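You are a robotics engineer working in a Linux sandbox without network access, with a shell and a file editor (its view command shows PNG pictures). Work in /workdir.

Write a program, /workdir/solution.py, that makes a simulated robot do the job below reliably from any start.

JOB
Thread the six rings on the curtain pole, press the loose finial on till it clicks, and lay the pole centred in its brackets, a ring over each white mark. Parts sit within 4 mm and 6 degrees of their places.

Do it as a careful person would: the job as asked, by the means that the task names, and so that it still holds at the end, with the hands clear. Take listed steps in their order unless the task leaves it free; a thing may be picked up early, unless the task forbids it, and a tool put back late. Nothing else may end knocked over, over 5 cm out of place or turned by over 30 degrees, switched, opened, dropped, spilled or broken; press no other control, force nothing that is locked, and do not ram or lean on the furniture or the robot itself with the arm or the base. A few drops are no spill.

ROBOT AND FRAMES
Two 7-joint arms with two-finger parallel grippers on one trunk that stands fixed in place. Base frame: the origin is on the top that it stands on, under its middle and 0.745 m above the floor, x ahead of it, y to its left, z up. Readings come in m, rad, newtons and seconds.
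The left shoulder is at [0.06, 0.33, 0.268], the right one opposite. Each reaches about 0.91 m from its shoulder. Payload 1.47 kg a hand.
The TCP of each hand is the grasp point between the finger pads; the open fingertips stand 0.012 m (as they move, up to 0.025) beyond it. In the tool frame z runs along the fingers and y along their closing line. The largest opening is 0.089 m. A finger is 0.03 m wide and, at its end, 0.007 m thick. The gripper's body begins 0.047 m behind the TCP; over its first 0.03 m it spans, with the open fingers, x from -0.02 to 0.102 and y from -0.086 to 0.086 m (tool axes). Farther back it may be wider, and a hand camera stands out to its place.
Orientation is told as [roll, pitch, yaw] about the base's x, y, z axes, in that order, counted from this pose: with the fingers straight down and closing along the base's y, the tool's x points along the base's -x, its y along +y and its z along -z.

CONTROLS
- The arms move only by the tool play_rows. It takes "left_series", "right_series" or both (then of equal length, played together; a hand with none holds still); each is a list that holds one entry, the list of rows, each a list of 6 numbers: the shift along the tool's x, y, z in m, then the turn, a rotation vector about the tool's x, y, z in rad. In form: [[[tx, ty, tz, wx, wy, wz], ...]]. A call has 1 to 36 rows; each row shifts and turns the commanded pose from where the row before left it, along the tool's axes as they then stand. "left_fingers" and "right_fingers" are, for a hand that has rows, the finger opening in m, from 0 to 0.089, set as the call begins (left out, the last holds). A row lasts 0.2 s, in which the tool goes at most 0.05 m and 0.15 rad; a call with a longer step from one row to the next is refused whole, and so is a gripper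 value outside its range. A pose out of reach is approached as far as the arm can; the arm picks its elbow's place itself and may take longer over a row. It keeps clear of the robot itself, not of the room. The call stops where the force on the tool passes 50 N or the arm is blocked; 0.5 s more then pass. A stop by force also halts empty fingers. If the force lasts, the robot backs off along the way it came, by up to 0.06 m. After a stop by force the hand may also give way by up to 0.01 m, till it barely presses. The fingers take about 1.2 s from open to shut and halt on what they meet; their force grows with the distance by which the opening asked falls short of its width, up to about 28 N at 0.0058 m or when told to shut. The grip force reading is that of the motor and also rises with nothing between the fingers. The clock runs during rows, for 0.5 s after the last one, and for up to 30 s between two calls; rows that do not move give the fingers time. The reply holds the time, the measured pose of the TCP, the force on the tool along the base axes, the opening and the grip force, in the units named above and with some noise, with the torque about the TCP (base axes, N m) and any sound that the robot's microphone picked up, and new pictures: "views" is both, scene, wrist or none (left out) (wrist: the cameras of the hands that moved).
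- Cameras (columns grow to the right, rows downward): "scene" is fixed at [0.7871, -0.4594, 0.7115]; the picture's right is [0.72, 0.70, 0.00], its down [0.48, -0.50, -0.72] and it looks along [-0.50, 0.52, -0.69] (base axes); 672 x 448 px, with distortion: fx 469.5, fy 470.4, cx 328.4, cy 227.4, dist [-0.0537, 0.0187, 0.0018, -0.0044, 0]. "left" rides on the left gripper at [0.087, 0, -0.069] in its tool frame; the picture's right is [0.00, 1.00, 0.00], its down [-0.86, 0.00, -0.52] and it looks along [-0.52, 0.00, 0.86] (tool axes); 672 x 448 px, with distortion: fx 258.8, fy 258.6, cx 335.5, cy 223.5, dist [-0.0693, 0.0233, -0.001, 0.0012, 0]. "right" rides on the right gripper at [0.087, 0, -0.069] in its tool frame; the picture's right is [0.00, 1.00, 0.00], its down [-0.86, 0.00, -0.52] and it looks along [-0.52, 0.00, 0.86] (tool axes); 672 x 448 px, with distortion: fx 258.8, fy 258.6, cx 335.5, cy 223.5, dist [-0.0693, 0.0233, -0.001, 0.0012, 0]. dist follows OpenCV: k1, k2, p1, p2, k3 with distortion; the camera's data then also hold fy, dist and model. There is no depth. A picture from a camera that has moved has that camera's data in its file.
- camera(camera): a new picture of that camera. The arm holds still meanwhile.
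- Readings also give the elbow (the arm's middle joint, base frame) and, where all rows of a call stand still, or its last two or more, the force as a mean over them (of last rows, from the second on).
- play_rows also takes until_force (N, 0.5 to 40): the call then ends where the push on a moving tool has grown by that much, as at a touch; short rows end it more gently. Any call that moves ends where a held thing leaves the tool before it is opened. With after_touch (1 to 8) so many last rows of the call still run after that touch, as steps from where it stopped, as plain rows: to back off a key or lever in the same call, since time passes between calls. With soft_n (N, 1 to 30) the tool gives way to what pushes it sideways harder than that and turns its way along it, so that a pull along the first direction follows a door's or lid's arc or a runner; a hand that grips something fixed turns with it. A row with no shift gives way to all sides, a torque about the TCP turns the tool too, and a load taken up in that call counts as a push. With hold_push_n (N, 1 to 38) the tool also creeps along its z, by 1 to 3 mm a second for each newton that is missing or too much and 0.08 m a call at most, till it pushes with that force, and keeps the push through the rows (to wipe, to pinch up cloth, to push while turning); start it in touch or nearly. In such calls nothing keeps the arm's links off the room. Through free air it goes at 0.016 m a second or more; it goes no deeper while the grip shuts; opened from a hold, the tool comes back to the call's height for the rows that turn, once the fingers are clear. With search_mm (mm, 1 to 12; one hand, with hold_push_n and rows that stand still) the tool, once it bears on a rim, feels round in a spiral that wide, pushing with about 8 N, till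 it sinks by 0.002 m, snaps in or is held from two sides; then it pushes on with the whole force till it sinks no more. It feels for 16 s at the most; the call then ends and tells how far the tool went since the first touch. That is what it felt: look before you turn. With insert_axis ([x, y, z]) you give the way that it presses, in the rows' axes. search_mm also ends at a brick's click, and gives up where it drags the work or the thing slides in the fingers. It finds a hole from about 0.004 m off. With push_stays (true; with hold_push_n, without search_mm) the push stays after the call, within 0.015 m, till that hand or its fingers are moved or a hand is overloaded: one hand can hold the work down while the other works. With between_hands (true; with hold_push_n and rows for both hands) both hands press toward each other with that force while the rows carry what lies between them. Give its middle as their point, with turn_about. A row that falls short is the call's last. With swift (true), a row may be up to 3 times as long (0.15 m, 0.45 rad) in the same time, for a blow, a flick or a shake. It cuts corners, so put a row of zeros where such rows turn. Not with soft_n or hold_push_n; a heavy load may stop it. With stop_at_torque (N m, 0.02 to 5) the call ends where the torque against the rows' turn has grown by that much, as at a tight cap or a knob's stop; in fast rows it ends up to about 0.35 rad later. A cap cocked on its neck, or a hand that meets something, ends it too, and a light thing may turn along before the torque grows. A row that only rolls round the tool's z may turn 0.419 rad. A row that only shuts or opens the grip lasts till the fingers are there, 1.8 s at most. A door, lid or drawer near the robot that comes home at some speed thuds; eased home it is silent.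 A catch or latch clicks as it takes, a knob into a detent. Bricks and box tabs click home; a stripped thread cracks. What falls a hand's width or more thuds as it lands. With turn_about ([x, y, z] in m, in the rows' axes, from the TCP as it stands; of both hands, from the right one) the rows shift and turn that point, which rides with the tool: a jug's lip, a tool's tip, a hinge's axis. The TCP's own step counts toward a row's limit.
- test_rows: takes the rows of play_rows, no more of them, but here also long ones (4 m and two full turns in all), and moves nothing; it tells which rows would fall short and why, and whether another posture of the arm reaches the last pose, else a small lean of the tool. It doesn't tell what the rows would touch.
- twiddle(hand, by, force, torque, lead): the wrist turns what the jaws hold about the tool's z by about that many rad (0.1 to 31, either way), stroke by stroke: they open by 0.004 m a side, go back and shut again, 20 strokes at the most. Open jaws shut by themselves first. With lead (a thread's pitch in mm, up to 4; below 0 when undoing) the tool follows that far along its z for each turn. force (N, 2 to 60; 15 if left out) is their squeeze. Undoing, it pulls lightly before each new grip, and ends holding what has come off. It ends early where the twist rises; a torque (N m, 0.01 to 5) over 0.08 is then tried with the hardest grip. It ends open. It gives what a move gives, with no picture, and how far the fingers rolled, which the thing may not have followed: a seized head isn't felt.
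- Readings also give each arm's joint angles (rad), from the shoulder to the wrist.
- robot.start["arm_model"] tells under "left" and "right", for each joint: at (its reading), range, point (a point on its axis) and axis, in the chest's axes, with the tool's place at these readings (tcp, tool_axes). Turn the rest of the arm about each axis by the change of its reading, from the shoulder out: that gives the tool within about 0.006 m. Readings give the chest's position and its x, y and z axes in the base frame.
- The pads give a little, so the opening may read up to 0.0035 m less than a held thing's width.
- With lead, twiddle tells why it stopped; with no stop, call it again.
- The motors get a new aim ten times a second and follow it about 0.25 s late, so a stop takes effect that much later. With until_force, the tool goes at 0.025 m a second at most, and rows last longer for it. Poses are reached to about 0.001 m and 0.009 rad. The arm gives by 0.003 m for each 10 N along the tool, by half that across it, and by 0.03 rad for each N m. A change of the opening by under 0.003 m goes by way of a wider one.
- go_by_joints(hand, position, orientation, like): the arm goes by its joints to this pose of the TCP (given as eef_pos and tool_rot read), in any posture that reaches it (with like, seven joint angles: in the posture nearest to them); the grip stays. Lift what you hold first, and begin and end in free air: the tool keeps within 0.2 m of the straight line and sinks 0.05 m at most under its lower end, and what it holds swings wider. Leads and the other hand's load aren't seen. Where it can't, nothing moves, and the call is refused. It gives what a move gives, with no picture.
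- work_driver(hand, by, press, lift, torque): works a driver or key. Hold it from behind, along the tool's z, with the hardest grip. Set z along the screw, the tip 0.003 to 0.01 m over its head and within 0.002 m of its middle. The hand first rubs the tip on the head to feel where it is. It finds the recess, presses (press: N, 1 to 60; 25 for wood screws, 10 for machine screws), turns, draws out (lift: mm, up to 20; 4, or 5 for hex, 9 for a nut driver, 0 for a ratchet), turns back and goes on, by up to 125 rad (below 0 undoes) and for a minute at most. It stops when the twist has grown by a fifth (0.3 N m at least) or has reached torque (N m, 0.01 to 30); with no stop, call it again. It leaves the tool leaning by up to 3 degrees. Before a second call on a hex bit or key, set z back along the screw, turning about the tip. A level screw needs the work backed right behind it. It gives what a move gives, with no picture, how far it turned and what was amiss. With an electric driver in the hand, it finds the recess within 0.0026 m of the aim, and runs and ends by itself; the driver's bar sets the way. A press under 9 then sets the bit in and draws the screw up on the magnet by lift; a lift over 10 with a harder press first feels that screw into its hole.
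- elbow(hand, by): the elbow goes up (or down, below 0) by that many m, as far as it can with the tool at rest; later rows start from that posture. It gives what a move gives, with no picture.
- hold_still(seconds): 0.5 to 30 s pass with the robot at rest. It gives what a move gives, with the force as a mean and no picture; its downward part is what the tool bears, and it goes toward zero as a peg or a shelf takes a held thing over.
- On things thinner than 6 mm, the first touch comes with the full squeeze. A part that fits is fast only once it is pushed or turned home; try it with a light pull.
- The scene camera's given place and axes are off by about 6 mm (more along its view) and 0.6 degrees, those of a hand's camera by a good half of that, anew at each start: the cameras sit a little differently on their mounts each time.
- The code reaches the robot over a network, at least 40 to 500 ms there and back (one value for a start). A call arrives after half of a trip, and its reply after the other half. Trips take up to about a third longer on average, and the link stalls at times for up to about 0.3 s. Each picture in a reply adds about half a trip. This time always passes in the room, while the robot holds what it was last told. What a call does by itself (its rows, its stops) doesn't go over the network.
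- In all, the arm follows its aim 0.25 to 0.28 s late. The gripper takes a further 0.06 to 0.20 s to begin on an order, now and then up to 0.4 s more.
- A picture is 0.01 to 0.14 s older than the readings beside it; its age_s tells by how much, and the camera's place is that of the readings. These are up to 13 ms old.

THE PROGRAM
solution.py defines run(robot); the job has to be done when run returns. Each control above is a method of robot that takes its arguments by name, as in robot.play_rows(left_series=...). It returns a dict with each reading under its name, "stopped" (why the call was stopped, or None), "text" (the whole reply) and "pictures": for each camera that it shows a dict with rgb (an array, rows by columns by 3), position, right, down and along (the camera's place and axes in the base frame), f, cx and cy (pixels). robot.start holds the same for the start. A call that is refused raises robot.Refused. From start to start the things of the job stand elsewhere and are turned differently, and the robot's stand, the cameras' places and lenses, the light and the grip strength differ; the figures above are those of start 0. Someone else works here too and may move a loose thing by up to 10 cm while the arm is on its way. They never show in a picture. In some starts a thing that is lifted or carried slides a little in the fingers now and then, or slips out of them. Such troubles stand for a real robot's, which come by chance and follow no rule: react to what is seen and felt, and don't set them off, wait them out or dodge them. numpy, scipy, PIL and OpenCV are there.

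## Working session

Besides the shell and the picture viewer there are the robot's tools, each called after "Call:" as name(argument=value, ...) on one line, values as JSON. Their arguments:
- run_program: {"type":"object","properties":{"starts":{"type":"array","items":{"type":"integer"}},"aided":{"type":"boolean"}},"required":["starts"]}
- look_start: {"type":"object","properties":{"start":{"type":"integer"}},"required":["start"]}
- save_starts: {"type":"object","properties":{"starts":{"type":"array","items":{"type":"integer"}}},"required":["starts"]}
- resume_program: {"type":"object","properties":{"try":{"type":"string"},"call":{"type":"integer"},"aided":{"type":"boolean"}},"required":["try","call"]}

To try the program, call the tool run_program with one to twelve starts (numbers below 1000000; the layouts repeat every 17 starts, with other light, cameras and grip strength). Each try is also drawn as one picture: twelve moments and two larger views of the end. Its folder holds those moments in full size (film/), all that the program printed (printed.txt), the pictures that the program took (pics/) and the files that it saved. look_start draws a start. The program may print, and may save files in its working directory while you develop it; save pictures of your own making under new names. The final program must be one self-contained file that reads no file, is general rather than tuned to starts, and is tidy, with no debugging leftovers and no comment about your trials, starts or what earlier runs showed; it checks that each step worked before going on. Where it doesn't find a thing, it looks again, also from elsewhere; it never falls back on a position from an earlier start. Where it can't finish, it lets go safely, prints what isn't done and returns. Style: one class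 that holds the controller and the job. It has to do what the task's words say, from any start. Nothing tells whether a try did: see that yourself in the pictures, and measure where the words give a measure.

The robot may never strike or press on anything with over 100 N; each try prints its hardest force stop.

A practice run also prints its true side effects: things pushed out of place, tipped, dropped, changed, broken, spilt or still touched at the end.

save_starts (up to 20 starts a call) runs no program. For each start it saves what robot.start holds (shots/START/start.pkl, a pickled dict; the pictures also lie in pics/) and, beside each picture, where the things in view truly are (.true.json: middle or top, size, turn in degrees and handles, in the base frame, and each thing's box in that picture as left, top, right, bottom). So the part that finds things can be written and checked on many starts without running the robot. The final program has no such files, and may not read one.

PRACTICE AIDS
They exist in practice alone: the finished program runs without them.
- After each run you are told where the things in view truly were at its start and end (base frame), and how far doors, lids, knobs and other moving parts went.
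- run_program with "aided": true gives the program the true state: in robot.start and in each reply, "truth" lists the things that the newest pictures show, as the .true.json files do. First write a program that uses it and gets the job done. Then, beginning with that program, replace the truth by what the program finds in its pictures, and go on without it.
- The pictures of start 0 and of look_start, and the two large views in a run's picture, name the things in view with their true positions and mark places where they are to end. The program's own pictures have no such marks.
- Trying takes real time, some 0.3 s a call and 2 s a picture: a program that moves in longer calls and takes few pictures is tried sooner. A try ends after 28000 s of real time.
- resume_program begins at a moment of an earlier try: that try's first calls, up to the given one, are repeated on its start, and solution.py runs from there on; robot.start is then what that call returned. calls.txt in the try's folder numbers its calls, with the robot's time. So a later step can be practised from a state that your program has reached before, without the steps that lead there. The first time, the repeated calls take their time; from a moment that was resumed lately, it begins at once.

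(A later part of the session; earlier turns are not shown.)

```bash
cd /workdir && sed -n 520,860p dev/p2.py
```

```text
    def rate_finial_grip(self, yaw, pitch, depth):
        """A grip on the finial and its cost. It is fit for pressing if it holds the ball with the mouth in sight."""
        axes = facing(yaw, pitch)
        across, askew, ahead = self.finial.axis @ axes
        lengthwise = abs(askew) > 0.7
        grip = SimpleNamespace(axes=axes, point=depth * Z, width=2 * BALL_RADIUS, spot=self.finial.origin,
                               fit=not lengthwise and -10 * DEG < np.arctan2(across, ahead) < 97 * DEG)
        if lengthwise:
            grip.width, grip.spot = BALL_RADIUS + MOUTH, grip.spot + (MOUTH - BALL_RADIUS) / 2 * self.finial.axis
        position = grip.spot - axes @ grip.point
        fingers = np.vstack([(FINGER + (grip.width / 2 + gap) * Y) * (1, side, 1)
                             for gap in (0, 0.007) for side in (1, -1)])
        off_middle = abs(yaw_and_lean(RIGHT, position, axes)[2] - np.pi) / DEG
        grip.cost = (2000 * max(0.002 - self.clearance(position + fingers @ axes.T), 0)
                     + 300 * max(0.012 - self.clearance(position + PALM @ axes.T), 0)
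                     + 150 * norm(elbow_room(RIGHT, position - 0.06 * axes[:, 2], axes))
                     + max(off_middle - 160, 0) + off_middle / 600 + abs(pitch) / 60 + 100 * depth
                     + 2 * abs(askew) + 4 * (not grip.fit))
        return grip

    def take_finial(self):
        """Pick the finial up. Where no fit grip has room, it is first moved to a free part of the board."""
        self.park(LEFT)
        self.find_finial()
        yaws = np.arange(0, 360, 15)
        if self.finial.axis[2] > -0.7:
            heading = np.degrees(np.arctan2(*self.finial.axis[1::-1]))
            yaws = heading + vec(0, 12, -12, 24, -24, 90, -90, 180, 168, 192, 156, 204)
        grip = self.finial_grip = min((self.rate_finial_grip(yaw, pitch, depth) for yaw in yaws
                                       for pitch in range(-45, 46, 5) for depth in (0.01, 0.013, 0.016)),
                                      key=lambda grip: grip.cost)
        above = (grip.spot - 0.07 * grip.axes[:, 2]) * (1, 1, 0) + 0.15 * Z
        self.travel(RIGHT, above + elbow_room(RIGHT, above, grip.axes), grip.axes, fingers=grip.width + 0.014)
        self.move(RIGHT, grip.spot, grip.axes, grip.point + 0.05 * Z, step=0.02, exact=True)
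        if contrast([self.look(RIGHT)], 'brass', BEAD, self.finial.origin, Z)[0] < 0.4:
            raise RuntimeError('the finial is no longer where it was')
        self.move(RIGHT, grip.spot, grip.axes, grip.point, step=0.004, touch=4)
        if abs(self.set_fingers(RIGHT, 0.0) - grip.width) > 0.004:
            self.release(RIGHT, grip.width + 0.014)
            raise RuntimeError('the fingers missed the finial')
        self.note_held(RIGHT, self.finial)
        self.held[RIGHT].origin[1] -= (grip.spot - self.pose(RIGHT)[0]) @ grip.axes[:, 1]
        self.shift(RIGHT, 0.04 * Z, step=0.012)
        if not grip.fit:
            self.put_finial_down()

    def put_finial_down(self):
        """Set the finial on the free end of the board, leaning as it did when it was picked up."""
        grip, place = self.finial_grip, self.at(0.1, -0.3, BOARD_TOP + BALL_RADIUS)
        was, now = (np.arctan2(*(spot - SHOULDERS[RIGHT])[1::-1]) for spot in (grip.spot, place))
        axes, ball = turn(Z * (now - was)) @ grip.axes, self.held[RIGHT].origin
        self.travel(RIGHT, place + 0.11 * Z, axes, ball, step=0.03)
        self.move(RIGHT, place + 0.035 * Z, axes, ball, step=0.015)
        self.move(RIGHT, place - 0.002 * Z, axes, ball, step=0.003, touch=3)
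        self.release(RIGHT, grip.width + 0.014)

    def show_finial(self):
        """Show the finial to the left camera from two sides. Returns both cameras' views in the right tool's axes."""
        own, others = [], []
        for yaw in (215, 160):
            axes = self.heading() @ turn(X * 30 * DEG) @ facing(yaw)
            self.travel(RIGHT, self.at(0.075, -0.1, 0.115), axes, self.held[RIGHT].origin, step=0.022)
            if not own:
                self.hold_pole_across()
                self.carry(self.at(0.1, 0.08, 0.2), self.pole.axis * (1, 1, 0))
            own.append(seen_from(self.look(RIGHT), *self.pose(RIGHT)))
            others.append(seen_from(self.look(LEFT), *self.pose(RIGHT)))
        return own, others

    def measure_held_finial(self, own, others):
        finial = fit_held_finial(own, others, self.held[RIGHT])
        if finial is None:
            raise RuntimeError('the finial was not seen in the hand')
        self.held[RIGHT].origin, self.held[RIGHT].axis = finial.origin, finial.axis

    def offer_finial(self, depth, aside=(0, 0), step=0.03, grip=None, **options):
        """Hold the finial in line with the pole, its mouth so far over the tip and so far to the side and up."""
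        pole, grip = self.where_held(LEFT), grip or self.held[RIGHT]
        own = frame(pole.axis)
        axes = frame(-pole.axis, own[:, 2] + 0.6 * own[:, 1]) @ frame(grip.axis, CAMERA - grip.origin).T
        goal = pole.origin + own @ vec(TIP - depth, *aside)
        return self.move(RIGHT, goal, axes, grip.origin + MOUTH * grip.axis, step, **options)

    def finial_depth(self):
        pole, finial = self.where_held(LEFT), self.where_held(RIGHT)
        return TIP - (finial.origin + MOUTH * finial.axis - pole.origin) @ pole.axis

    def face_pole_tip(self):
        """Hold the pole level, tip to the right, and measure it from both sides. Returns those views in tool axes.

        The hand banks, so that part of the finial's leverage will bear on the pads and not on their friction.
        """
        self.travel(RIGHT, self.at(0.07, -0.2, 0.16), facing(200), step=0.03)
        self.bank, ahead, along = 36 * DEG, body(0.01 * Z, Z), self.heading() @ -Y
        for _ in range(3):
            self.carry(self.at(0.07, 0.21, 0.15), along)
            self.offer_finial(-0.09, (0, 0.03), grip=ahead)
            views, own = [self.look(LEFT)], []
            for aside in ((0.045, -0.015), (-0.045, 0.03)):
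                self.offer_finial(-0.035, aside, grip=ahead)
                view = self.look(RIGHT)
                own.append(seen_from(view, *self.pose(RIGHT)))
                hidden = self.finial.origin + vec(0, 0.02, 0.033)[:, None] * self.finial.axis
                views.append(without(view, hidden, (0.018, 0.015, 0.015)))
            if norm(self.measure_held_pole(views).axis - along) < 2.5 * DEG:
                return own
        raise RuntimeError('the pole keeps tipping in the hand')

    def enter_finial(self):
        """Slip the finial over the tip. Where it meets the rim, it is offered again a little to one side."""
        self.offer_finial(-0.04)
        for k in range(9):
            aside = 0.0013 * np.sqrt(k) * vec(np.sin(2.4 * k), np.cos(2.4 * k))
            self.offer_finial(-0.005, aside, 0.01, exact=True)
            self.offer_finial(SOCKET + 0.002, aside, 0.001, touch=2)
            if self.clicked or self.finial_depth() > 0.005:
                return True
            self.shift(RIGHT, (self.finial_depth() + 0.008) * self.pole.axis, step=0.003)
        return False

    def push_finial_home(self):
        """Push on in short steps, in which a cocked finial straightens. True if it clicks and then bears a pull."""
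        push = 0.0
        for _ in range(10):
            if not self.clicked and push < 16:
                self.shift(RIGHT, -0.003 * self.pole.axis, step=0.001)
                push = self.readings['right_ft_force'] @ self.pole.axis
        self.shift(RIGHT, GIVE * push * self.pole.axis, step=0.002)
        return self.clicked and not self.shift(RIGHT, 0.012 * self.pole.axis, step=0.001, touch=3)

    def press_finial(self):
        """Measure finial and pole as they sit in the hands, and press the finial on."""
        own, others = self.show_finial()
        self.measure_held_finial(own, others)
        self.measure_held_finial(self.face_pole_tip(), others)
        self.clicked = False
        if not (self.enter_finial() and self.push_finial_home()):
            self.shift(RIGHT, 0.06 * self.pole.axis, step=0.005)
            raise RuntimeError('the finial did not click')
        self.capped = True
        self.release(RIGHT, 0.06)
        self.park(RIGHT)

    # ------------------------------------------------------------ the brackets

    def lay_pole(self):
        """Lower the pole into the brackets so that no ring comes down on one."""
        self.park(RIGHT)
        self.hold_pole_along(0)
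        self.carry(self.at(0, 0, 0.17), self.heading() @ Y, 0.015)
        views = [self.look_over(RIGHT, (0.24, -0.25, 0.29), 180, -22),
                 self.look_over(RIGHT, (0.24, -0.06, 0.29), 155, -25), self.look(LEFT)]
        self.check_batten(views[:2])
        rings = fit_rings(views[:2], self.measure_held_pole(views))
        places = [ring.place for ring in rings if ring.score > 0.25]
        if len(places) > 3:
            self.ring_places = np.pad(places, (0, len(MARKS) - len(places)), 'edge')
        shift, along = choose_shift(self.ring_places, self.failed_shifts), self.heading() @ Y
        self.carry(self.at(0, shift, SEAT + 0.06), along, 0.012)
        self.measure_held_pole([self.look(RIGHT), self.look(LEFT)])
        if self.carry(self.at(0, shift, SEAT + 0.024), along, 0.005, touch=3, exact=True):
            self.carry(self.at(0, shift, SEAT), along, 0.002, touch=6)
        if self.pole.origin[2] > SEAT + 0.006:
            self.failed_shifts.append(shift)
            self.carry(self.at(0, shift, SEAT + 0.06), along, 0.01)
            raise RuntimeError('the pole came down on something')
        self.laid = True
        self.release(LEFT, 0.034)
        self.park(LEFT)

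    def inspect(self):
        """Measure batten, pole and rings in the brackets from the front."""
        views = [self.look_over(RIGHT, (0.13, y, 0.19), 180, -28) for y in (-0.105, 0.0, 0.105)]
        views.append(self.look_over(RIGHT, (0.03, 0.0, 0.3)))
        self.check_batten(views)
        pole = fit_pole(views, body(self.at(0, 0, SEAT), self.heading() @ Y), CAPPED_END)
        seats = np.array([self.at(0, y, SEAT) for y in (-FORK, FORK)])
        if pole is None or norm(np.cross(seats - pole.origin, pole.axis)).max() > 0.004:
            self.laid = False
            raise RuntimeError('the pole is not seated in its brackets')
        self.pole = pole
        rings = self.find_rings(views)
        fit_eyelets([self.loose_brass(view, 0.001) for view in views], rings)
        for ring in rings:
            ring.y = self.place_of(ring.origin)[1]
            ring.skew = np.arccos(min(ring.axis @ pole.axis, 1))
            ring.yaw = np.arctan(-(ring.axis @ self.heading() @ X) / (ring.axis @ self.heading() @ Y))
        return rings

    def settle_pole(self, slide, roll):
        """Slide the pole along in its brackets and roll it, stroke by stroke; the rings roll along on it."""
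        spot, upright, depth = self.reach_round_pole(RIGHT, self.free_stretch(0), 0)
        axis = self.pole.axis
        strokes = int(abs(roll) / (75 * DEG)) + 1
        start, end = stroke(upright, axis, roll / strokes)
        for _ in range(strokes):
            self.move(RIGHT, spot, start, depth * Z, 0.02, exact=True)
            self.shut_on_pole(RIGHT)
            self.move(RIGHT, spot + 0.0015 * Z, start, depth * Z)
            spot = spot + slide / strokes * axis
            self.move(RIGHT, spot + 0.0015 * Z, end, depth * Z, 0.015)
            self.move(RIGHT, spot, end, depth * Z, 0.001)
            self.set_fingers(RIGHT, 0.03)
        self.move(RIGHT, spot, upright, depth * Z, 0.02)
        self.shift(RIGHT, 0.06 * Z, step=0.02)

    def move_ring(self, y0, start, y1, end, point, width):
        """Pinch a ring at this point of the tool, lift it off the pole a little and set it down elsewhere."""
        centre, goal = self.at(0, y0, SEAT - SAG), self.at(0, y1, SEAT - SAG)
        self.travel(RIGHT, centre, start, point + 0.055 * Z, fingers=width + 0.011, exact=True)
        if self.move(RIGHT, centre, start, point, 0.005, touch=3, exact=True) \
                and abs(self.set_fingers(RIGHT, 0.0) - width) < 0.0035:
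            self.move(RIGHT, centre + 0.004 * Z, start, point, 0.004)
            self.move(RIGHT, goal + 0.004 * Z, end, point, 0.012, exact=True)
            self.move(RIGHT, goal + 0.0003 * Z, end, point, 0.002)
        self.release(RIGHT, width + 0.009)

    def set_ring(self, ring, y, roll):
        """Take a ring to y and roll it, pinched at its front, which squares it."""
        start, end = stroke(self.heading() @ facing(180), self.heading() @ Y, roll)
        front = ring.y + RING_RADIUS * np.sin(ring.yaw)
        beside_fork = min(abs(abs(place) - FORK) for place in (front, y)) < 0.022
        self.move_ring(front, start, y, end, vec(-0.0312 if beside_fork else -0.0297, 0, 0.0165), 2 * TUBE)

    def part_ring(self, ring, y, gap):
        """Take a ring to y from a neighbour that close, held across its width by the very edge of the fingers."""
        square = self.heading() @ facing(270)
        self.move_ring(ring.y, turn(Z * ring.yaw) @ square, y, square, vec(0.015 * np.sign(gap) - gap / 2, 0, 0.0175),
                       2 * (RING_RADIUS + TUBE))

    def set_rings(self, rings, aims, rolls, chosen):
        """Set the chosen rings in an order in which none has to pass another."""
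        down = [k for k in chosen if aims[k] <= rings[k].y]
        for k in down + [k for k in chosen if k not in down][::-1]:
            gap = min((other.y - rings[k].y for other in rings if other is not rings[k]), key=abs)
            if abs(gap) < 0.02:
                self.part_ring(rings[k], aims[k], gap)
            else:
                self.set_ring(rings[k], aims[k], rolls[k])
            rings[k].y = aims[k]

    def arrange(self):
        """Look at the pole in its brackets and do the next thing that it lacks. True once it lacks nothing."""
        rings = self.inspect()
        shift = self.place_of(self.pole.origin)[1]
        places, astray = self.ring_places, strays(self.ring_places)
        aims = ring_aims(places, shift)
        if strays(aims).sum() < astray.sum() and np.diff(np.where(astray, aims, places)).min() > 0.02:
            self.set_rings(rings, aims + shift, np.zeros(6), np.flatnonzero(astray))
            return False
        if astray.any() and np.abs(aims - places).max() > 0.005:
            self.set_rings(rings, aims + shift, np.zeros(6), np.flatnonzero(np.abs(aims - places) > 0.003))
            return False
        if abs(shift) > 0.008 or astray.any():
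            self.park(RIGHT)
            self.take_pole()
            return False
        rolls = np.array([ring.roll for ring in rings])
        common = min(rolls, key=lambda roll: np.abs(np.sin((rolls - roll) / 2)).sum()) if self.rollings < 3 else 0
        if abs(common) > 12 * DEG or abs(shift) > 0.002:
            self.rollings += abs(common) > 12 * DEG
            self.settle_pole(-shift, -common * (RING_RADIUS - TUBE) / POLE_RADIUS)
            return False
        slack = 1 if self.ring_passes < 2 else 1.5
        rolls *= self.ring_passes < 3 and abs(rolls).max() < 60 * DEG
        amiss = [k for k, ring in enumerate(rings)
                 if abs(ring.y - MARKS[k]) > 0.0018 * slack or ring.skew > 3.2 * DEG * slack or abs(rolls[k]) > 5 * DEG]
        self.ring_passes += 1
        self.set_rings(rings, MARKS, np.clip(-rolls, -35 * DEG, 35 * DEG), amiss)
        return not amiss

    # ------------------------------------------------------------ the whole job

    def next_step(self):
        """Do the first step that is still open. True once the job is done."""
        if not self.mounts:
            self.survey()
        elif self.ring_places is None:
            self.thread_rings()
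        elif self.laid:
            return self.arrange()
        elif not self.held[LEFT]:
            self.park(RIGHT)
            self.find_rings(self.find_pole())
            self.take_pole()
        elif self.capped:
            self.lay_pole()
        elif self.held[RIGHT]:
            self.press_finial()
        else:
            self.take_finial()
        return False

    def attempt(self, step, *arguments):
        """Do a step and return its result; a setback is reported and counted instead."""
        try:
            return step(*arguments)
        except RuntimeError as setback:
            print(f'Setback: {setback}.')
            self.setbacks[str(setback).split(' (')[0]] += 1
            return None

    def clear_hand(self, hand):
        if not self.held[hand] and self.readings[hand + '_width'] < 0.02:
            self.set_fingers(hand, 0.03)
        self.park(hand)

    def hopeless(self):
        """Whether things have gone wrong too often. What slips is picked up again oftener than a stop is risked."""
        limits = {setback: 9 if 'lost' in setback else 2 if 'stopped' in setback else 4 for setback in self.setbacks}
        return self.setbacks.total() > 20 or any(count > limits[kind] for kind, count in self.setbacks.items())

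    def give_up(self):
        """Put down what the hands hold and tell what is not done."""
        for hand, put_down in ((RIGHT, self.put_finial_down), (LEFT, self.put_pole_down)):
            if self.held[hand]:
                self.attempt(put_down)
            if self.batten is not None:
                self.attempt(self.clear_hand, hand)
        parts = {'threading the rings': self.ring_places is not None, 'pressing the finial on': self.capped,
                 'laying the pole in its brackets': self.laid, 'centring the pole and its rings': False}
        print('Not done: ' + ', '.join(part for part, done in parts.items() if not done) + '.')

    def run(self):
        for _ in range(70):
            done = self.attempt(self.next_step)
            if done is not False and self.batten is not None:
                for hand in (RIGHT, LEFT):
                    self.attempt(self.clear_hand, hand)
            if done:
                print('Done: the pole lies centred in its brackets, with a ring over each mark.')
                return
            if self.hopeless():
                break
        self.give_up()


def run(robot):
    CurtainPoleJob(robot).run()
```

```bash
cd /workdir && cat dev/mk.py dev/dbg.py dev/ed.py dev/ex.py; ls runs | tail -30
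```

```text
import sys
s=open('dev/p1.py').read()+open('dev/p2.py').read()
open('sol.py','w').write(s)
if len(sys.argv)>1 and sys.argv[1]=='final': open('solution.py','w').write(s)
else:
    d=open('dev/dbg.py').read()
    if len(sys.argv)>1: d=d.replace('RESUME = None','RESUME = %r'%open(sys.argv[1],'rb').read())
    if len(sys.argv)>2: d=d.replace('DROP = {}','DROP = '+sys.argv[2])
    open('solution.py','w').write(s+d)


# ======== dev wrapper
import pickle, traceback
np.set_printoptions(precision=1, suppress=True, linewidth=220)
import builtins
def log(*a):
    with open('log.txt', 'a') as f: builtins.print(*a, file=f)
def print(*a):
    log(*a); builtins.print(str(a[0])[:150] if 'Traceback' not in str(a[0]) else a[0])
class Dbg(CurtainPoleJob):
    dbg = None; rack = None; tr = {}; ncall = 0; depth = 0
    def call(self, control, **a):
        self.ncall += 1
        if self.ncall in DROP:
            h = DROP[self.ncall]; self.say('TEST DROP', h)
            for w in (0.045, 0.0): self.robot.play_rows(**{h + '_series': [[[0.0] * 6]], h + '_fingers': w})
        try: r = CurtainPoleJob.call(self, control, **a)
        finally:
            q = self.readings
            with open('arms.txt', 'a') as f: f.write(' '.join([str(self.ncall), control] + ['%.4f' % v for h in (LEFT, RIGHT) for k in ('_eef_pos', '_tool_rot', '_elbow', '_joint angles', '_ft_force', '_moment') for v in q[h + k]]) + '\n')
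        for l in r['text'].split('\n'):
            if 'heard' in l or (control != 'elbow' and ('short' in l or 'reach' in l or 'clear of' in l)): log('   >> [%d]' % self.ncall, l[:130])
        if 'pictures' in r and r['pictures'] and r.get('truth') is not None:
            new = {}
            for t in r['truth']: new.setdefault(t['name'], []).append(t)
            for k in ('curtain batten', 'blue work board'):
                if k in new and k in self.tr and (new[k][0]['centre'], new[k][0]['yaw']) != (self.tr[k][0]['centre'], self.tr[k][0]['yaw']): self.say('MOVED', k, self.tr[k][0]['centre'], new[k][0]['centre'], new[k][0]['yaw'])
            self.tr = {**self.tr, **new}
        return r
    def look(self, camera):
        v = CurtainPoleJob.look(self, camera); v.n = self.ncall
        return v
    def move(self, hand, goal, axes=None, point=0 * Z, *a, **k):
        ok = CurtainPoleJob.move(self, hand, goal, axes, point, *a, **k)
        p, R = self.pose(hand); e = p + R @ point - goal
        if not ok: self.say('   touch', hand, e * 1e3, self.readings[hand + '_ft_force'], self.readings[hand + '_moment'])
        elif norm(e) > 0.004: self.say('   off', hand, e * 1e3, self.readings[hand + '_joint angles'])
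        return ok
    def say(self, *a): log('[%d %.0fs]' % (self.ncall, self.readings['clock']), *a)
    def perr(self, p):
        t = self.tr.get('curtain pole')
        if not t: return ''
        t = t[0]; c = p.origin - 0.019 * p.axis
        return 'err %s tilt %.1f/%s yaw %.1f/%s' % ((c - t['centre']) * 1e3, np.degrees(np.arccos(p.axis[2])), t['tilt'], np.degrees(np.arctan2(p.axis[1], p.axis[0])), t['yaw'])
    def ferr(self, f):
        t = self.tr.get('loose finial')
        if not t: return ''
        t = t[0]; return 'err %s tilt %.1f/%s' % ((f.origin + 0.011 * f.axis - t['centre']) * 1e3, np.degrees(np.arccos(-f.axis[2])), t['tilt'])
    def survey(self):
        CurtainPoleJob.survey(self); self.say('survey', self.batten * 1e3, {k: v * 1e3 for k, v in self.mounts.items()}, {k: np.array(v) * 100 for k, v in self.balances.items()})
    def check_batten(self, views):
        b, _, sup = fit_batten(views, self.batten, (6, 3, 2)); self.say('  batten', (b - self.batten) * (1e3, 1e3, 57.3), '%.2f' % sup); CurtainPoleJob.check_batten(self, views)
    def find_rack(self):
        CurtainPoleJob.find_rack(self); r = self.rack; self.say('rack', (r.origin - self.at(0, 0, 0)) * 1e3, r.axis * 1e3)
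    def find_pole(self):
        v = CurtainPoleJob.find_pole(self); self.say('pole', (self.pole.origin - self.at(0, 0, 0)) * 1e3, self.perr(self.pole)); return v
    def find_finial(self):
        CurtainPoleJob.find_finial(self); f = self.finial; self.say('finial', (f.origin - self.at(0, 0, 0)) * 1e3, self.ferr(f))
    def reach_round_pole(self, *a):
        r = CurtainPoleJob.reach_round_pole(self, *a); self.say('round', a); return r
    def measure_held_pole(self, views):
        o = self.where_held(LEFT); p = CurtainPoleJob.measure_held_pole(self, views)
        self.say(' held pole', 'tip moved', (p.origin + TIP * p.axis - o.origin - TIP * o.axis) * 1e3, self.perr(p)); return p
    def measure_held_finial(self, *a):
        o = body(self.held[RIGHT].origin, self.held[RIGHT].axis); CurtainPoleJob.measure_held_finial(self, *a); p = self.held[RIGHT]
        self.say(' held finial', 'at', p.origin * 1e3, p.axis * 57.3, 'moved', (p.origin - o.origin) * 1e3, (p.axis - o.axis) * 57.3, self.ferr(self.where_held(RIGHT)))
    def finial_depth(self):
        d = CurtainPoleJob.finial_depth(self); self.say('  depth %.1f' % (d * 1e3), self.clicked, self.readings['right_ft_force']); return d
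    def push_finial_home(self):
        n = self.ncall; r = CurtainPoleJob.push_finial_home(self); self.say('  home', r, self.ncall - n, self.readings['right_ft_force']); return r
    def take_finial(self):
        try: CurtainPoleJob.take_finial(self)
        finally:
            g = self.finial_grip
            if g: self.say('finial grip', np.degrees(Rotation.from_matrix(g.axes @ DOWN).as_euler('xyz')), g.point * 1e3, g.width, g.fit, '%.2f' % g.cost)
    def thread_rings(self):
        CurtainPoleJob.thread_rings(self); self.say('threaded', self.ring_places * 1e3)
    def lay_pole(self):
        old = self.ring_places
        try: CurtainPoleJob.lay_pole(self)
        finally: self.say('lay', (self.pole.origin - self.at(0, 0, 0)) * 1e3, 'rings', old * 1e3, self.ring_places * 1e3)
    def inspect(self):
        r = CurtainPoleJob.inspect(self)
        self.say('inspect', self.batten * 1e3, 'shift %.1f' % (self.place_of(self.pole.origin)[1] * 1e3), self.perr(self.pole))
        if r:
            log('    y', np.array([x.y for x in r]) * 1e3, 'skew', np.degrees([x.skew for x in r]), 'roll', np.degrees([x.roll for x in r]), 'sc', [int(x.score * 100) for x in r])
            t = sorted(self.tr.get('curtain ring', []), key=lambda t: t['centre'][1])
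            if t: log('    T', np.array([x['centre'][1] - self.batten[1] for x in t]) * 1e3, 'yaw', [x['yaw'] for x in t], 'tilt', [x['tilt'] for x in t])
        return r
    def set_fingers(self, hand, opening):
        w = CurtainPoleJob.set_fingers(self, hand, opening)
        if opening == 0: self.say('    shut', hand, '%.1f' % (w * 1e3))
        return w
    def next_step(self):
        st = {k: v for k, v in vars(self).items() if k not in ('robot', 'readings')}
        pickle.dump(st, open('state_%03d.pkl' % self.ncall, 'wb'))
        return CurtainPoleJob.next_step(self)

RESUME = None
DROP = {}
def run(robot):
    job = Dbg(robot)
    if RESUME: vars(job).update(pickle.loads(RESUME))
    try: job.run()
    except Exception: print(traceback.format_exc(limit=-4))
def sub(f,*pairs):
    s=open(f).read()
    for a,b in zip(pairs[::2],pairs[1::2]):
        assert s.count(a)==1,(s.count(a),a)
        s=s.replace(a,b)
    open(f,'w').write(s)
def between(f,a,b,new):
    s=open(f).read(); i=s.index(a); j=s.index(b,i+1); open(f,'w').write(s[:i]+new+s[j:])
P1,P2,DB='dev/p1.py','dev/p2.py','dev/dbg.py'
# usage: ex.py state.pkl experiment.py  -> solution.py whose run() calls experiment(job)
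import sys
s=open('dev/p1.py').read()+open('dev/p2.py').read()
open('sol.py','w').write(s)
d=open('dev/dbg.py').read().replace('RESUME = None','RESUME = %r'%open(sys.argv[1],'rb').read()).replace('try: job.run()','try: experiment(job)')
open('solution.py','w').write(s+d+'''
def dump(job, name='mid'):
    pickle.dump({k: v for k, v in vars(job).items() if k not in ('robot', 'readings')}, open(name + '.pkl', 'wb')); builtins.print('dumped at', job.ncall)
def truth(job, cam=RIGHT):
    job.look(cam); p, f = job.tr['curtain pole'][0], job.tr['loose finial'][0]
    builtins.print('   T pole', p['centre'], p['tilt'], p['yaw'], 'finial', f['centre'], f['tilt'], f['yaw'], '| est', job.perr(job.where_held(LEFT)), '|', job.ferr(job.where_held(RIGHT)) if job.held[RIGHT] else '')
    return p, f
'''+open(sys.argv[2]).read())
038_start108
038_start111
039_start103
040_start111
041_start111
042_start51
043_start51
044_start51
045_start51
046_start51
047_start103
047_start107
047_start111
047_start120
047_start124
047_start128
047_start51
047_start71
048_start112
048_start113
048_start114
048_start115
048_start116
048_start117
048_start118
048_start119
048_start121
048_start122
048_start124
048_start128
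```

```bash
cd /workdir && grep -n "MOVED\|inspect\|round\|shut\|    y\|    T" runs/048_start124/log.txt | cut -c1-210 | tail -60; echo; for r in runs/048_* runs/047_*; do echo $r $(grep -c MOVED $r/log.txt) $(grep "MOVED curtain batten" $r/log.txt | head -1 | cut -c1-100) ... $(grep "MOVED curtain batten" $r/log.txt | tail -1 | cut -c1-110); done
```

```text
4:[62 98s] round ('left', -0.07, np.float64(27.52336353135503))
5:[63 99s]     shut left 15.6
13:[118 181s]     shut right 33.0
27:[209 327s] inspect [ 394.5 -140.1   -3. ] shift 31.2 err [-0.  -0.9  0.6] tilt 89.9/90 yaw 89.8/0.0
28:    y [ -2.6  39.2  80.9 123.6 165.8 208.3] skew [3.3 1.6 1.9 0.6 0.8 2.2] roll [160. 159. 158. 158. 157. 152.] sc [76, 68, 77, 84, 70, 85]
29:    T [ -2.9  39.1  81.1 123.1 166.1 208.1] yaw [-87.0, -89.0, -90.0, -90.0, -90.0, -90.0] tilt [160, 159, 159, 158, 157, 156]
30:[216 341s]     shut right 7.1
32:[232 361s] inspect [ 394.7 -140.1   -2.6] shift 31.2 err [ 0.2 -0.9  0.7] tilt 89.9/90 yaw 89.8/0.0
33:    y [-138.1   39.2   80.9  123.6  165.8  208.2] skew [2.5 2.  2.2 0.4 0.1 0.7] roll [154. 158. 158. 157. 156. 154.] sc [75, 67, 76, 83, 68, 84]
34:    T [-137.9   39.1   81.1  123.1  166.1  208.1] yaw [-89.0, -89.0, -90.0, -90.0, -90.0, -90.0] tilt [156, 159, 158, 158, 157, 156]
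35:[244 384s] round ('left', np.float64(-0.02899999999999993), 0)
36:[245 385s]     shut left 15.6
42:[276 428s] inspect [ 394.9 -140.1   -3.1] shift -0.6 err [-0.8 -0.7  0.4] tilt 90.0/90 yaw 89.7/0.0
43:    y [-170.2    7.5   49.3   91.2  133.8  176.2] skew [1.5 1.3 0.4 1.7 0.6 2.6] roll [158. 158. 156. 156. 158. 152.] sc [65, 75, 71, 76, 78, 69]
44:    T [-169.9    7.1   49.1   91.1  134.1  176.1] yaw [-90.0, -90.0, -90.0, -90.0, -90.0, -90.0] tilt [157, 157, 157, 157, 157, 157]
45:[284 442s] round ('right', np.float64(-0.02899999999999993), 0)
46:[288 449s]     shut right 15.2
47:[296 465s]     shut right 15.6
48:[304 482s]     shut right 15.5
49:[312 498s]     shut right 15.6
50:[322 516s] MOVED curtain batten [0.395, -0.14, 0.049] [0.393, -0.14, 0.049] 90.0
52:[329 523s] inspect [ 392.3 -140.3   -7.5] shift -1.0 err [-0.4 -0.3  0.5] tilt 90.0/90 yaw 89.7/180.0
53:    y [-170.4    7.1   48.7   90.8  133.   175.8] skew [0.4 1.  0.7 1.4 2.4 2.3] roll [ -3. -13. -13. -13. -13. -13.] sc [68, 81, 73, 79, 78, 71]
54:    T [-169.7    7.3   49.3   91.3  133.3  175.3] yaw [-90.0, -90.0, -90.0, -90.0, -90.0, -90.0] tilt [2, 2, 0, 10, 17, 18]
55:[337 537s] round ('right', np.float64(-0.02899999999999993), 0)
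56:[341 542s]     shut right 15.6
57:[351 558s] MOVED curtain batten [0.393, -0.14, 0.049] [0.391, -0.14, 0.049] 90.0
59:[358 566s] inspect [ 390.7 -140.3   -8.9] shift 0.6 err [-0.4 -0.8  0.3] tilt 90.0/90 yaw 89.5/180.0
60:    y [-168.8    8.7   50.6   92.4  135.1  177.4] skew [0.9 0.5 0.1 2.1 0.5 0.4] roll [3. 3. 3. 1. 3. 3.] sc [69, 79, 67, 78, 78, 72]
61:    T [-168.7    8.3   50.3   93.3  135.3  177.3] yaw [-90.0, -90.0, -90.0, -90.0, -90.0, -90.0] tilt [5, 5, 5, 2, 0, 0]
62:[365 580s]     shut right 6.8
63:[380 602s]     shut right 6.9
64:[394 626s]     shut right 7.3
65:[408 648s]     shut right 7.2
66:[422 670s]     shut right 7.1
67:[436 691s]     shut right 7.3
69:[453 711s] inspect [ 390.7 -140.3   -8.7] shift 0.5 err [-0.5 -0.8  0.2] tilt 90.0/90 yaw 89.5/180.0
70:    y [-175.6  -90.   -30.1   30.1   90.4  175.4] skew [1.  0.7 1.4 1.2 0.8 2. ] roll [ 1.  2.  1.  1. -6.  1.] sc [69, 77, 80, 81, 79, 71]
71:    T [-174.7  -89.7  -29.7   30.3   90.3  175.3] yaw [-91.0, -90.0, -89.0, -92.0, -91.0, -90.0] tilt [3, 3, 3, 2, 6, 16]
72:[460 723s]     shut right 7.2
74:[477 746s] inspect [ 390.9 -140.4   -8.6] shift 0.5 err [-0.3 -0.9  0.2] tilt 90.0/90 yaw 89.5/180.0
75:    y [-175.5  -90.2  -29.8   30.1   90.6  175.4] skew [1.6 0.5 1.1 1.3 1.1 1.4] roll [ -3.   3.  -3.  -3.  -3. -13.] sc [68, 77, 80, 81, 78, 70]
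76:    T [-174.6  -89.6  -29.6   30.4   91.4  175.4] yaw [-91.0, -90.0, -89.0, -92.0, -91.0, -90.0] tilt [3, 2, 3, 2, 3, 17]
77:[485 760s]     shut right 7.1
79:[502 782s] inspect [ 390.8 -140.3   -8.8] shift 0.9 err [-0.3 -0.4  0.3] tilt 90.0/90 yaw 89.5/180.0
80:    y [-175.2  -90.1  -29.9   30.    90.7  174.9] skew [1.2 0.2 1.1 1.4 1.1 0.9] roll [-2. -2. -2. -4. -3. -2.] sc [69, 78, 80, 82, 78, 70]
81:    T [-174.7  -89.7  -29.7   30.3   91.3  175.3] yaw [-91.0, -90.0, -89.0, -92.0, -91.0, -90.0] tilt [0, 0, 0, 2, 4, 0]

runs/048_start112 0 ...
runs/048_start113 1 [312 461s] MOVED curtain batten [0.345, -0.19, 0.049] [0.344, -0.19, 0.049] 90.0 ... [312 461s] MOVED curtain batten [0.345, -0.19, 0.049] [0.344, -0.19, 0.049] 90.0
runs/048_start114 1 [312 547s] MOVED curtain batten [0.345, -0.09, 0.049] [0.344, -0.09, 0.049] 90.0 ... [312 547s] MOVED curtain batten [0.345, -0.09, 0.049] [0.344, -0.09, 0.049] 90.0
runs/048_start115 0 ...
runs/048_start116 1 [322 587s] MOVED curtain batten [0.295, -0.14, 0.049] [0.294, -0.14, 0.049] 90.0 ... [322 587s] MOVED curtain batten [0.295, -0.14, 0.049] [0.294, -0.14, 0.049] 90.0
runs/048_start117 1 [317 448s] MOVED curtain batten [0.395, -0.14, 0.049] [0.394, -0.14, 0.049] 90.0 ... [317 448s] MOVED curtain batten [0.395, -0.14, 0.049] [0.394, -0.14, 0.049] 90.0
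runs/048_start118 0 ...
runs/048_start119 1 [315 482s] MOVED curtain batten [0.295, -0.09, 0.049] [0.294, -0.09, 0.049] 90.0 ... [315 482s] MOVED curtain batten [0.295, -0.09, 0.049] [0.294, -0.09, 0.049] 90.0
runs/048_start121 0 ...
runs/048_start122 1 [311 541s] MOVED curtain batten [0.345, -0.14, 0.049] [0.344, -0.14, 0.049] 90.0 ... [311 541s] MOVED curtain batten [0.345, -0.14, 0.049] [0.344, -0.14, 0.049] 90.0
runs/048_start124 2 [322 516s] MOVED curtain batten [0.395, -0.14, 0.049] [0.393, -0.14, 0.049] 90.0 ... [351 558s] MOVED curtain batten [0.393, -0.14, 0.049] [0.391, -0.14, 0.049] 90.0
runs/048_start128 1 [320 563s] MOVED curtain batten [0.345, -0.19, 0.049] [0.344, -0.19, 0.049] 90.0 ... [320 563s] MOVED curtain batten [0.345, -0.19, 0.049] [0.344, -0.19, 0.049] 90.0
runs/047_start103 0 ...
runs/047_start107 0 ...
runs/047_start111 0 ...
runs/047_start120 0 ...
runs/047_start124 0 ...
runs/047_start128 0 ...
runs/047_start51 0 ...
runs/047_start71 0 ...
```

```bash
cd /workdir && cat runs/048_start124/printed.txt | head -40; ls runs/048_start124; cat dev/t48.py; cat dev/ov.py
```

```text
Done: the pole lies centred in its brackets, with a ring over each mark.
arms.txt
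calls.txt
film
film.png
log.txt
pics
printed.txt
solution.py
state_000.pkl
state_037.pkl
state_103.pkl
state_119.pkl
state_173.pkl
state_200.pkl
state_223.pkl
state_246.pkl
state_267.pkl
state_318.pkl
state_347.pkl
state_443.pkl
state_467.pkl
state_492.pkl
import sys; sys.path.insert(0,'dev')
from ov import *
rows=[]
for run in sys.argv[1:]:
    n=loglines(run,'inspect')[-1][0]
    fs=pics(run,0,n)[-4:]; st=state(run,n); V=[view(f,st) for f in fs]
    b=st['batten']
    row=[]
    for k,vs in ((0,(0,1)),(1,(0,1)),(2,(0,2)),(5,(1,2))):
        for v in vs: row.append(crop(V[v],vec(b[0],b[1]+MARKS[k],.058),np.array([21,36]),4))
    rows.append([np.clip(r*1.6,0,255).astype(np.uint8) for r in row])
save(rows)
import sys,pickle,json,glob,os; sys.path.insert(0,'.')
import sol; from sol import *
np.set_printoptions(precision=1,suppress=True,linewidth=200)
def state(run,n=None):
    fs=sorted(glob.glob(f'runs/{run}/state_*.pkl'),key=lambda f:int(f.split('_')[-1][:-4]))
    if n is not None: fs=[f for f in fs if int(f.split('_')[-1][:-4])<=n]
    return pickle.load(open(fs[-1],'rb'))
def pics(run,a,b):
    fs=sorted([f for f in glob.glob(f'runs/{run}/pics/*.png') if not os.path.basename(f).startswith('000')],key=lambda f:int(os.path.basename(f).split('_')[0]))
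    cs=[int(l.split()[0]) for l in open(f'runs/{run}/calls.txt') if l.strip().endswith('camera')]
    cs=cs[len(cs)-len(fs):]
    return [f for f,c in zip(fs,cs) if a<=c<=b]
def view(f,st):
    p=json.load(open(f[:-4]+'.json')); p['rgb']=cv2.imread(f)[...,::-1]; cam=f[:-4].split('_')[-1]
    return remounted(make_view(cam,p,st['balances'].get(cam)),st['mounts'].get(cam,np.zeros(6)))
def views(run,a,b):
    st=state(run,b); return [view(f,st) for f in pics(run,a,b)]
def crop(v,centre,half,s=4,pts=None,m=None):
    c=project(v,np.asarray(centre)[None])[0]; x0,y0=(c-half).astype(int); hx,hy=np.broadcast_to(half,2)
    src=v.rgb if m is None else np.repeat(v.maps[m][...,None]*255,3,2)
    M=np.float32([[s,0,(0.5-x0)*s-0.5],[0,s,(0.5-y0)*s-0.5]])
    im=cv2.warpAffine(src,M,(2*hx*s,2*hy*s),flags=cv2.INTER_CUBIC).clip(0,255).astype(np.uint8)
    if pts is not None:
        for q in project(v,pts): cv2.circle(im,tuple(int(t) for t in (q-[x0,y0]+.5)*s),1,(0,255,0),-1)
    return im
def save(rows,f='tmp/a.png'):
    rows=[np.hstack(r) for r in rows]; w=max(r.shape[1] for r in rows)
    cv2.imwrite(f,np.vstack([np.pad(r,((0,0),(0,w-r.shape[1]),(0,0))) for r in rows])[...,::-1])
def job_at(run,n):
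    from arms import load
    k,c,a=load('runs/'+run); i=list(k).index(n)
    job=CurtainPoleJob(SimpleNamespace(start={})); vars(job).update(state(run,n-1))
    for j,h in enumerate((LEFT,RIGHT)):
        job.readings.update({h+'_eef_pos':a[i,j,:3],h+'_tool_rot':a[i,j,3:6],h+'_width':.016})
    return job
def loglines(run,key):
    return [(int(l[1:].split()[0]),l) for l in open(f'runs/{run}/log.txt') if l.startswith('[') and key in l]
```

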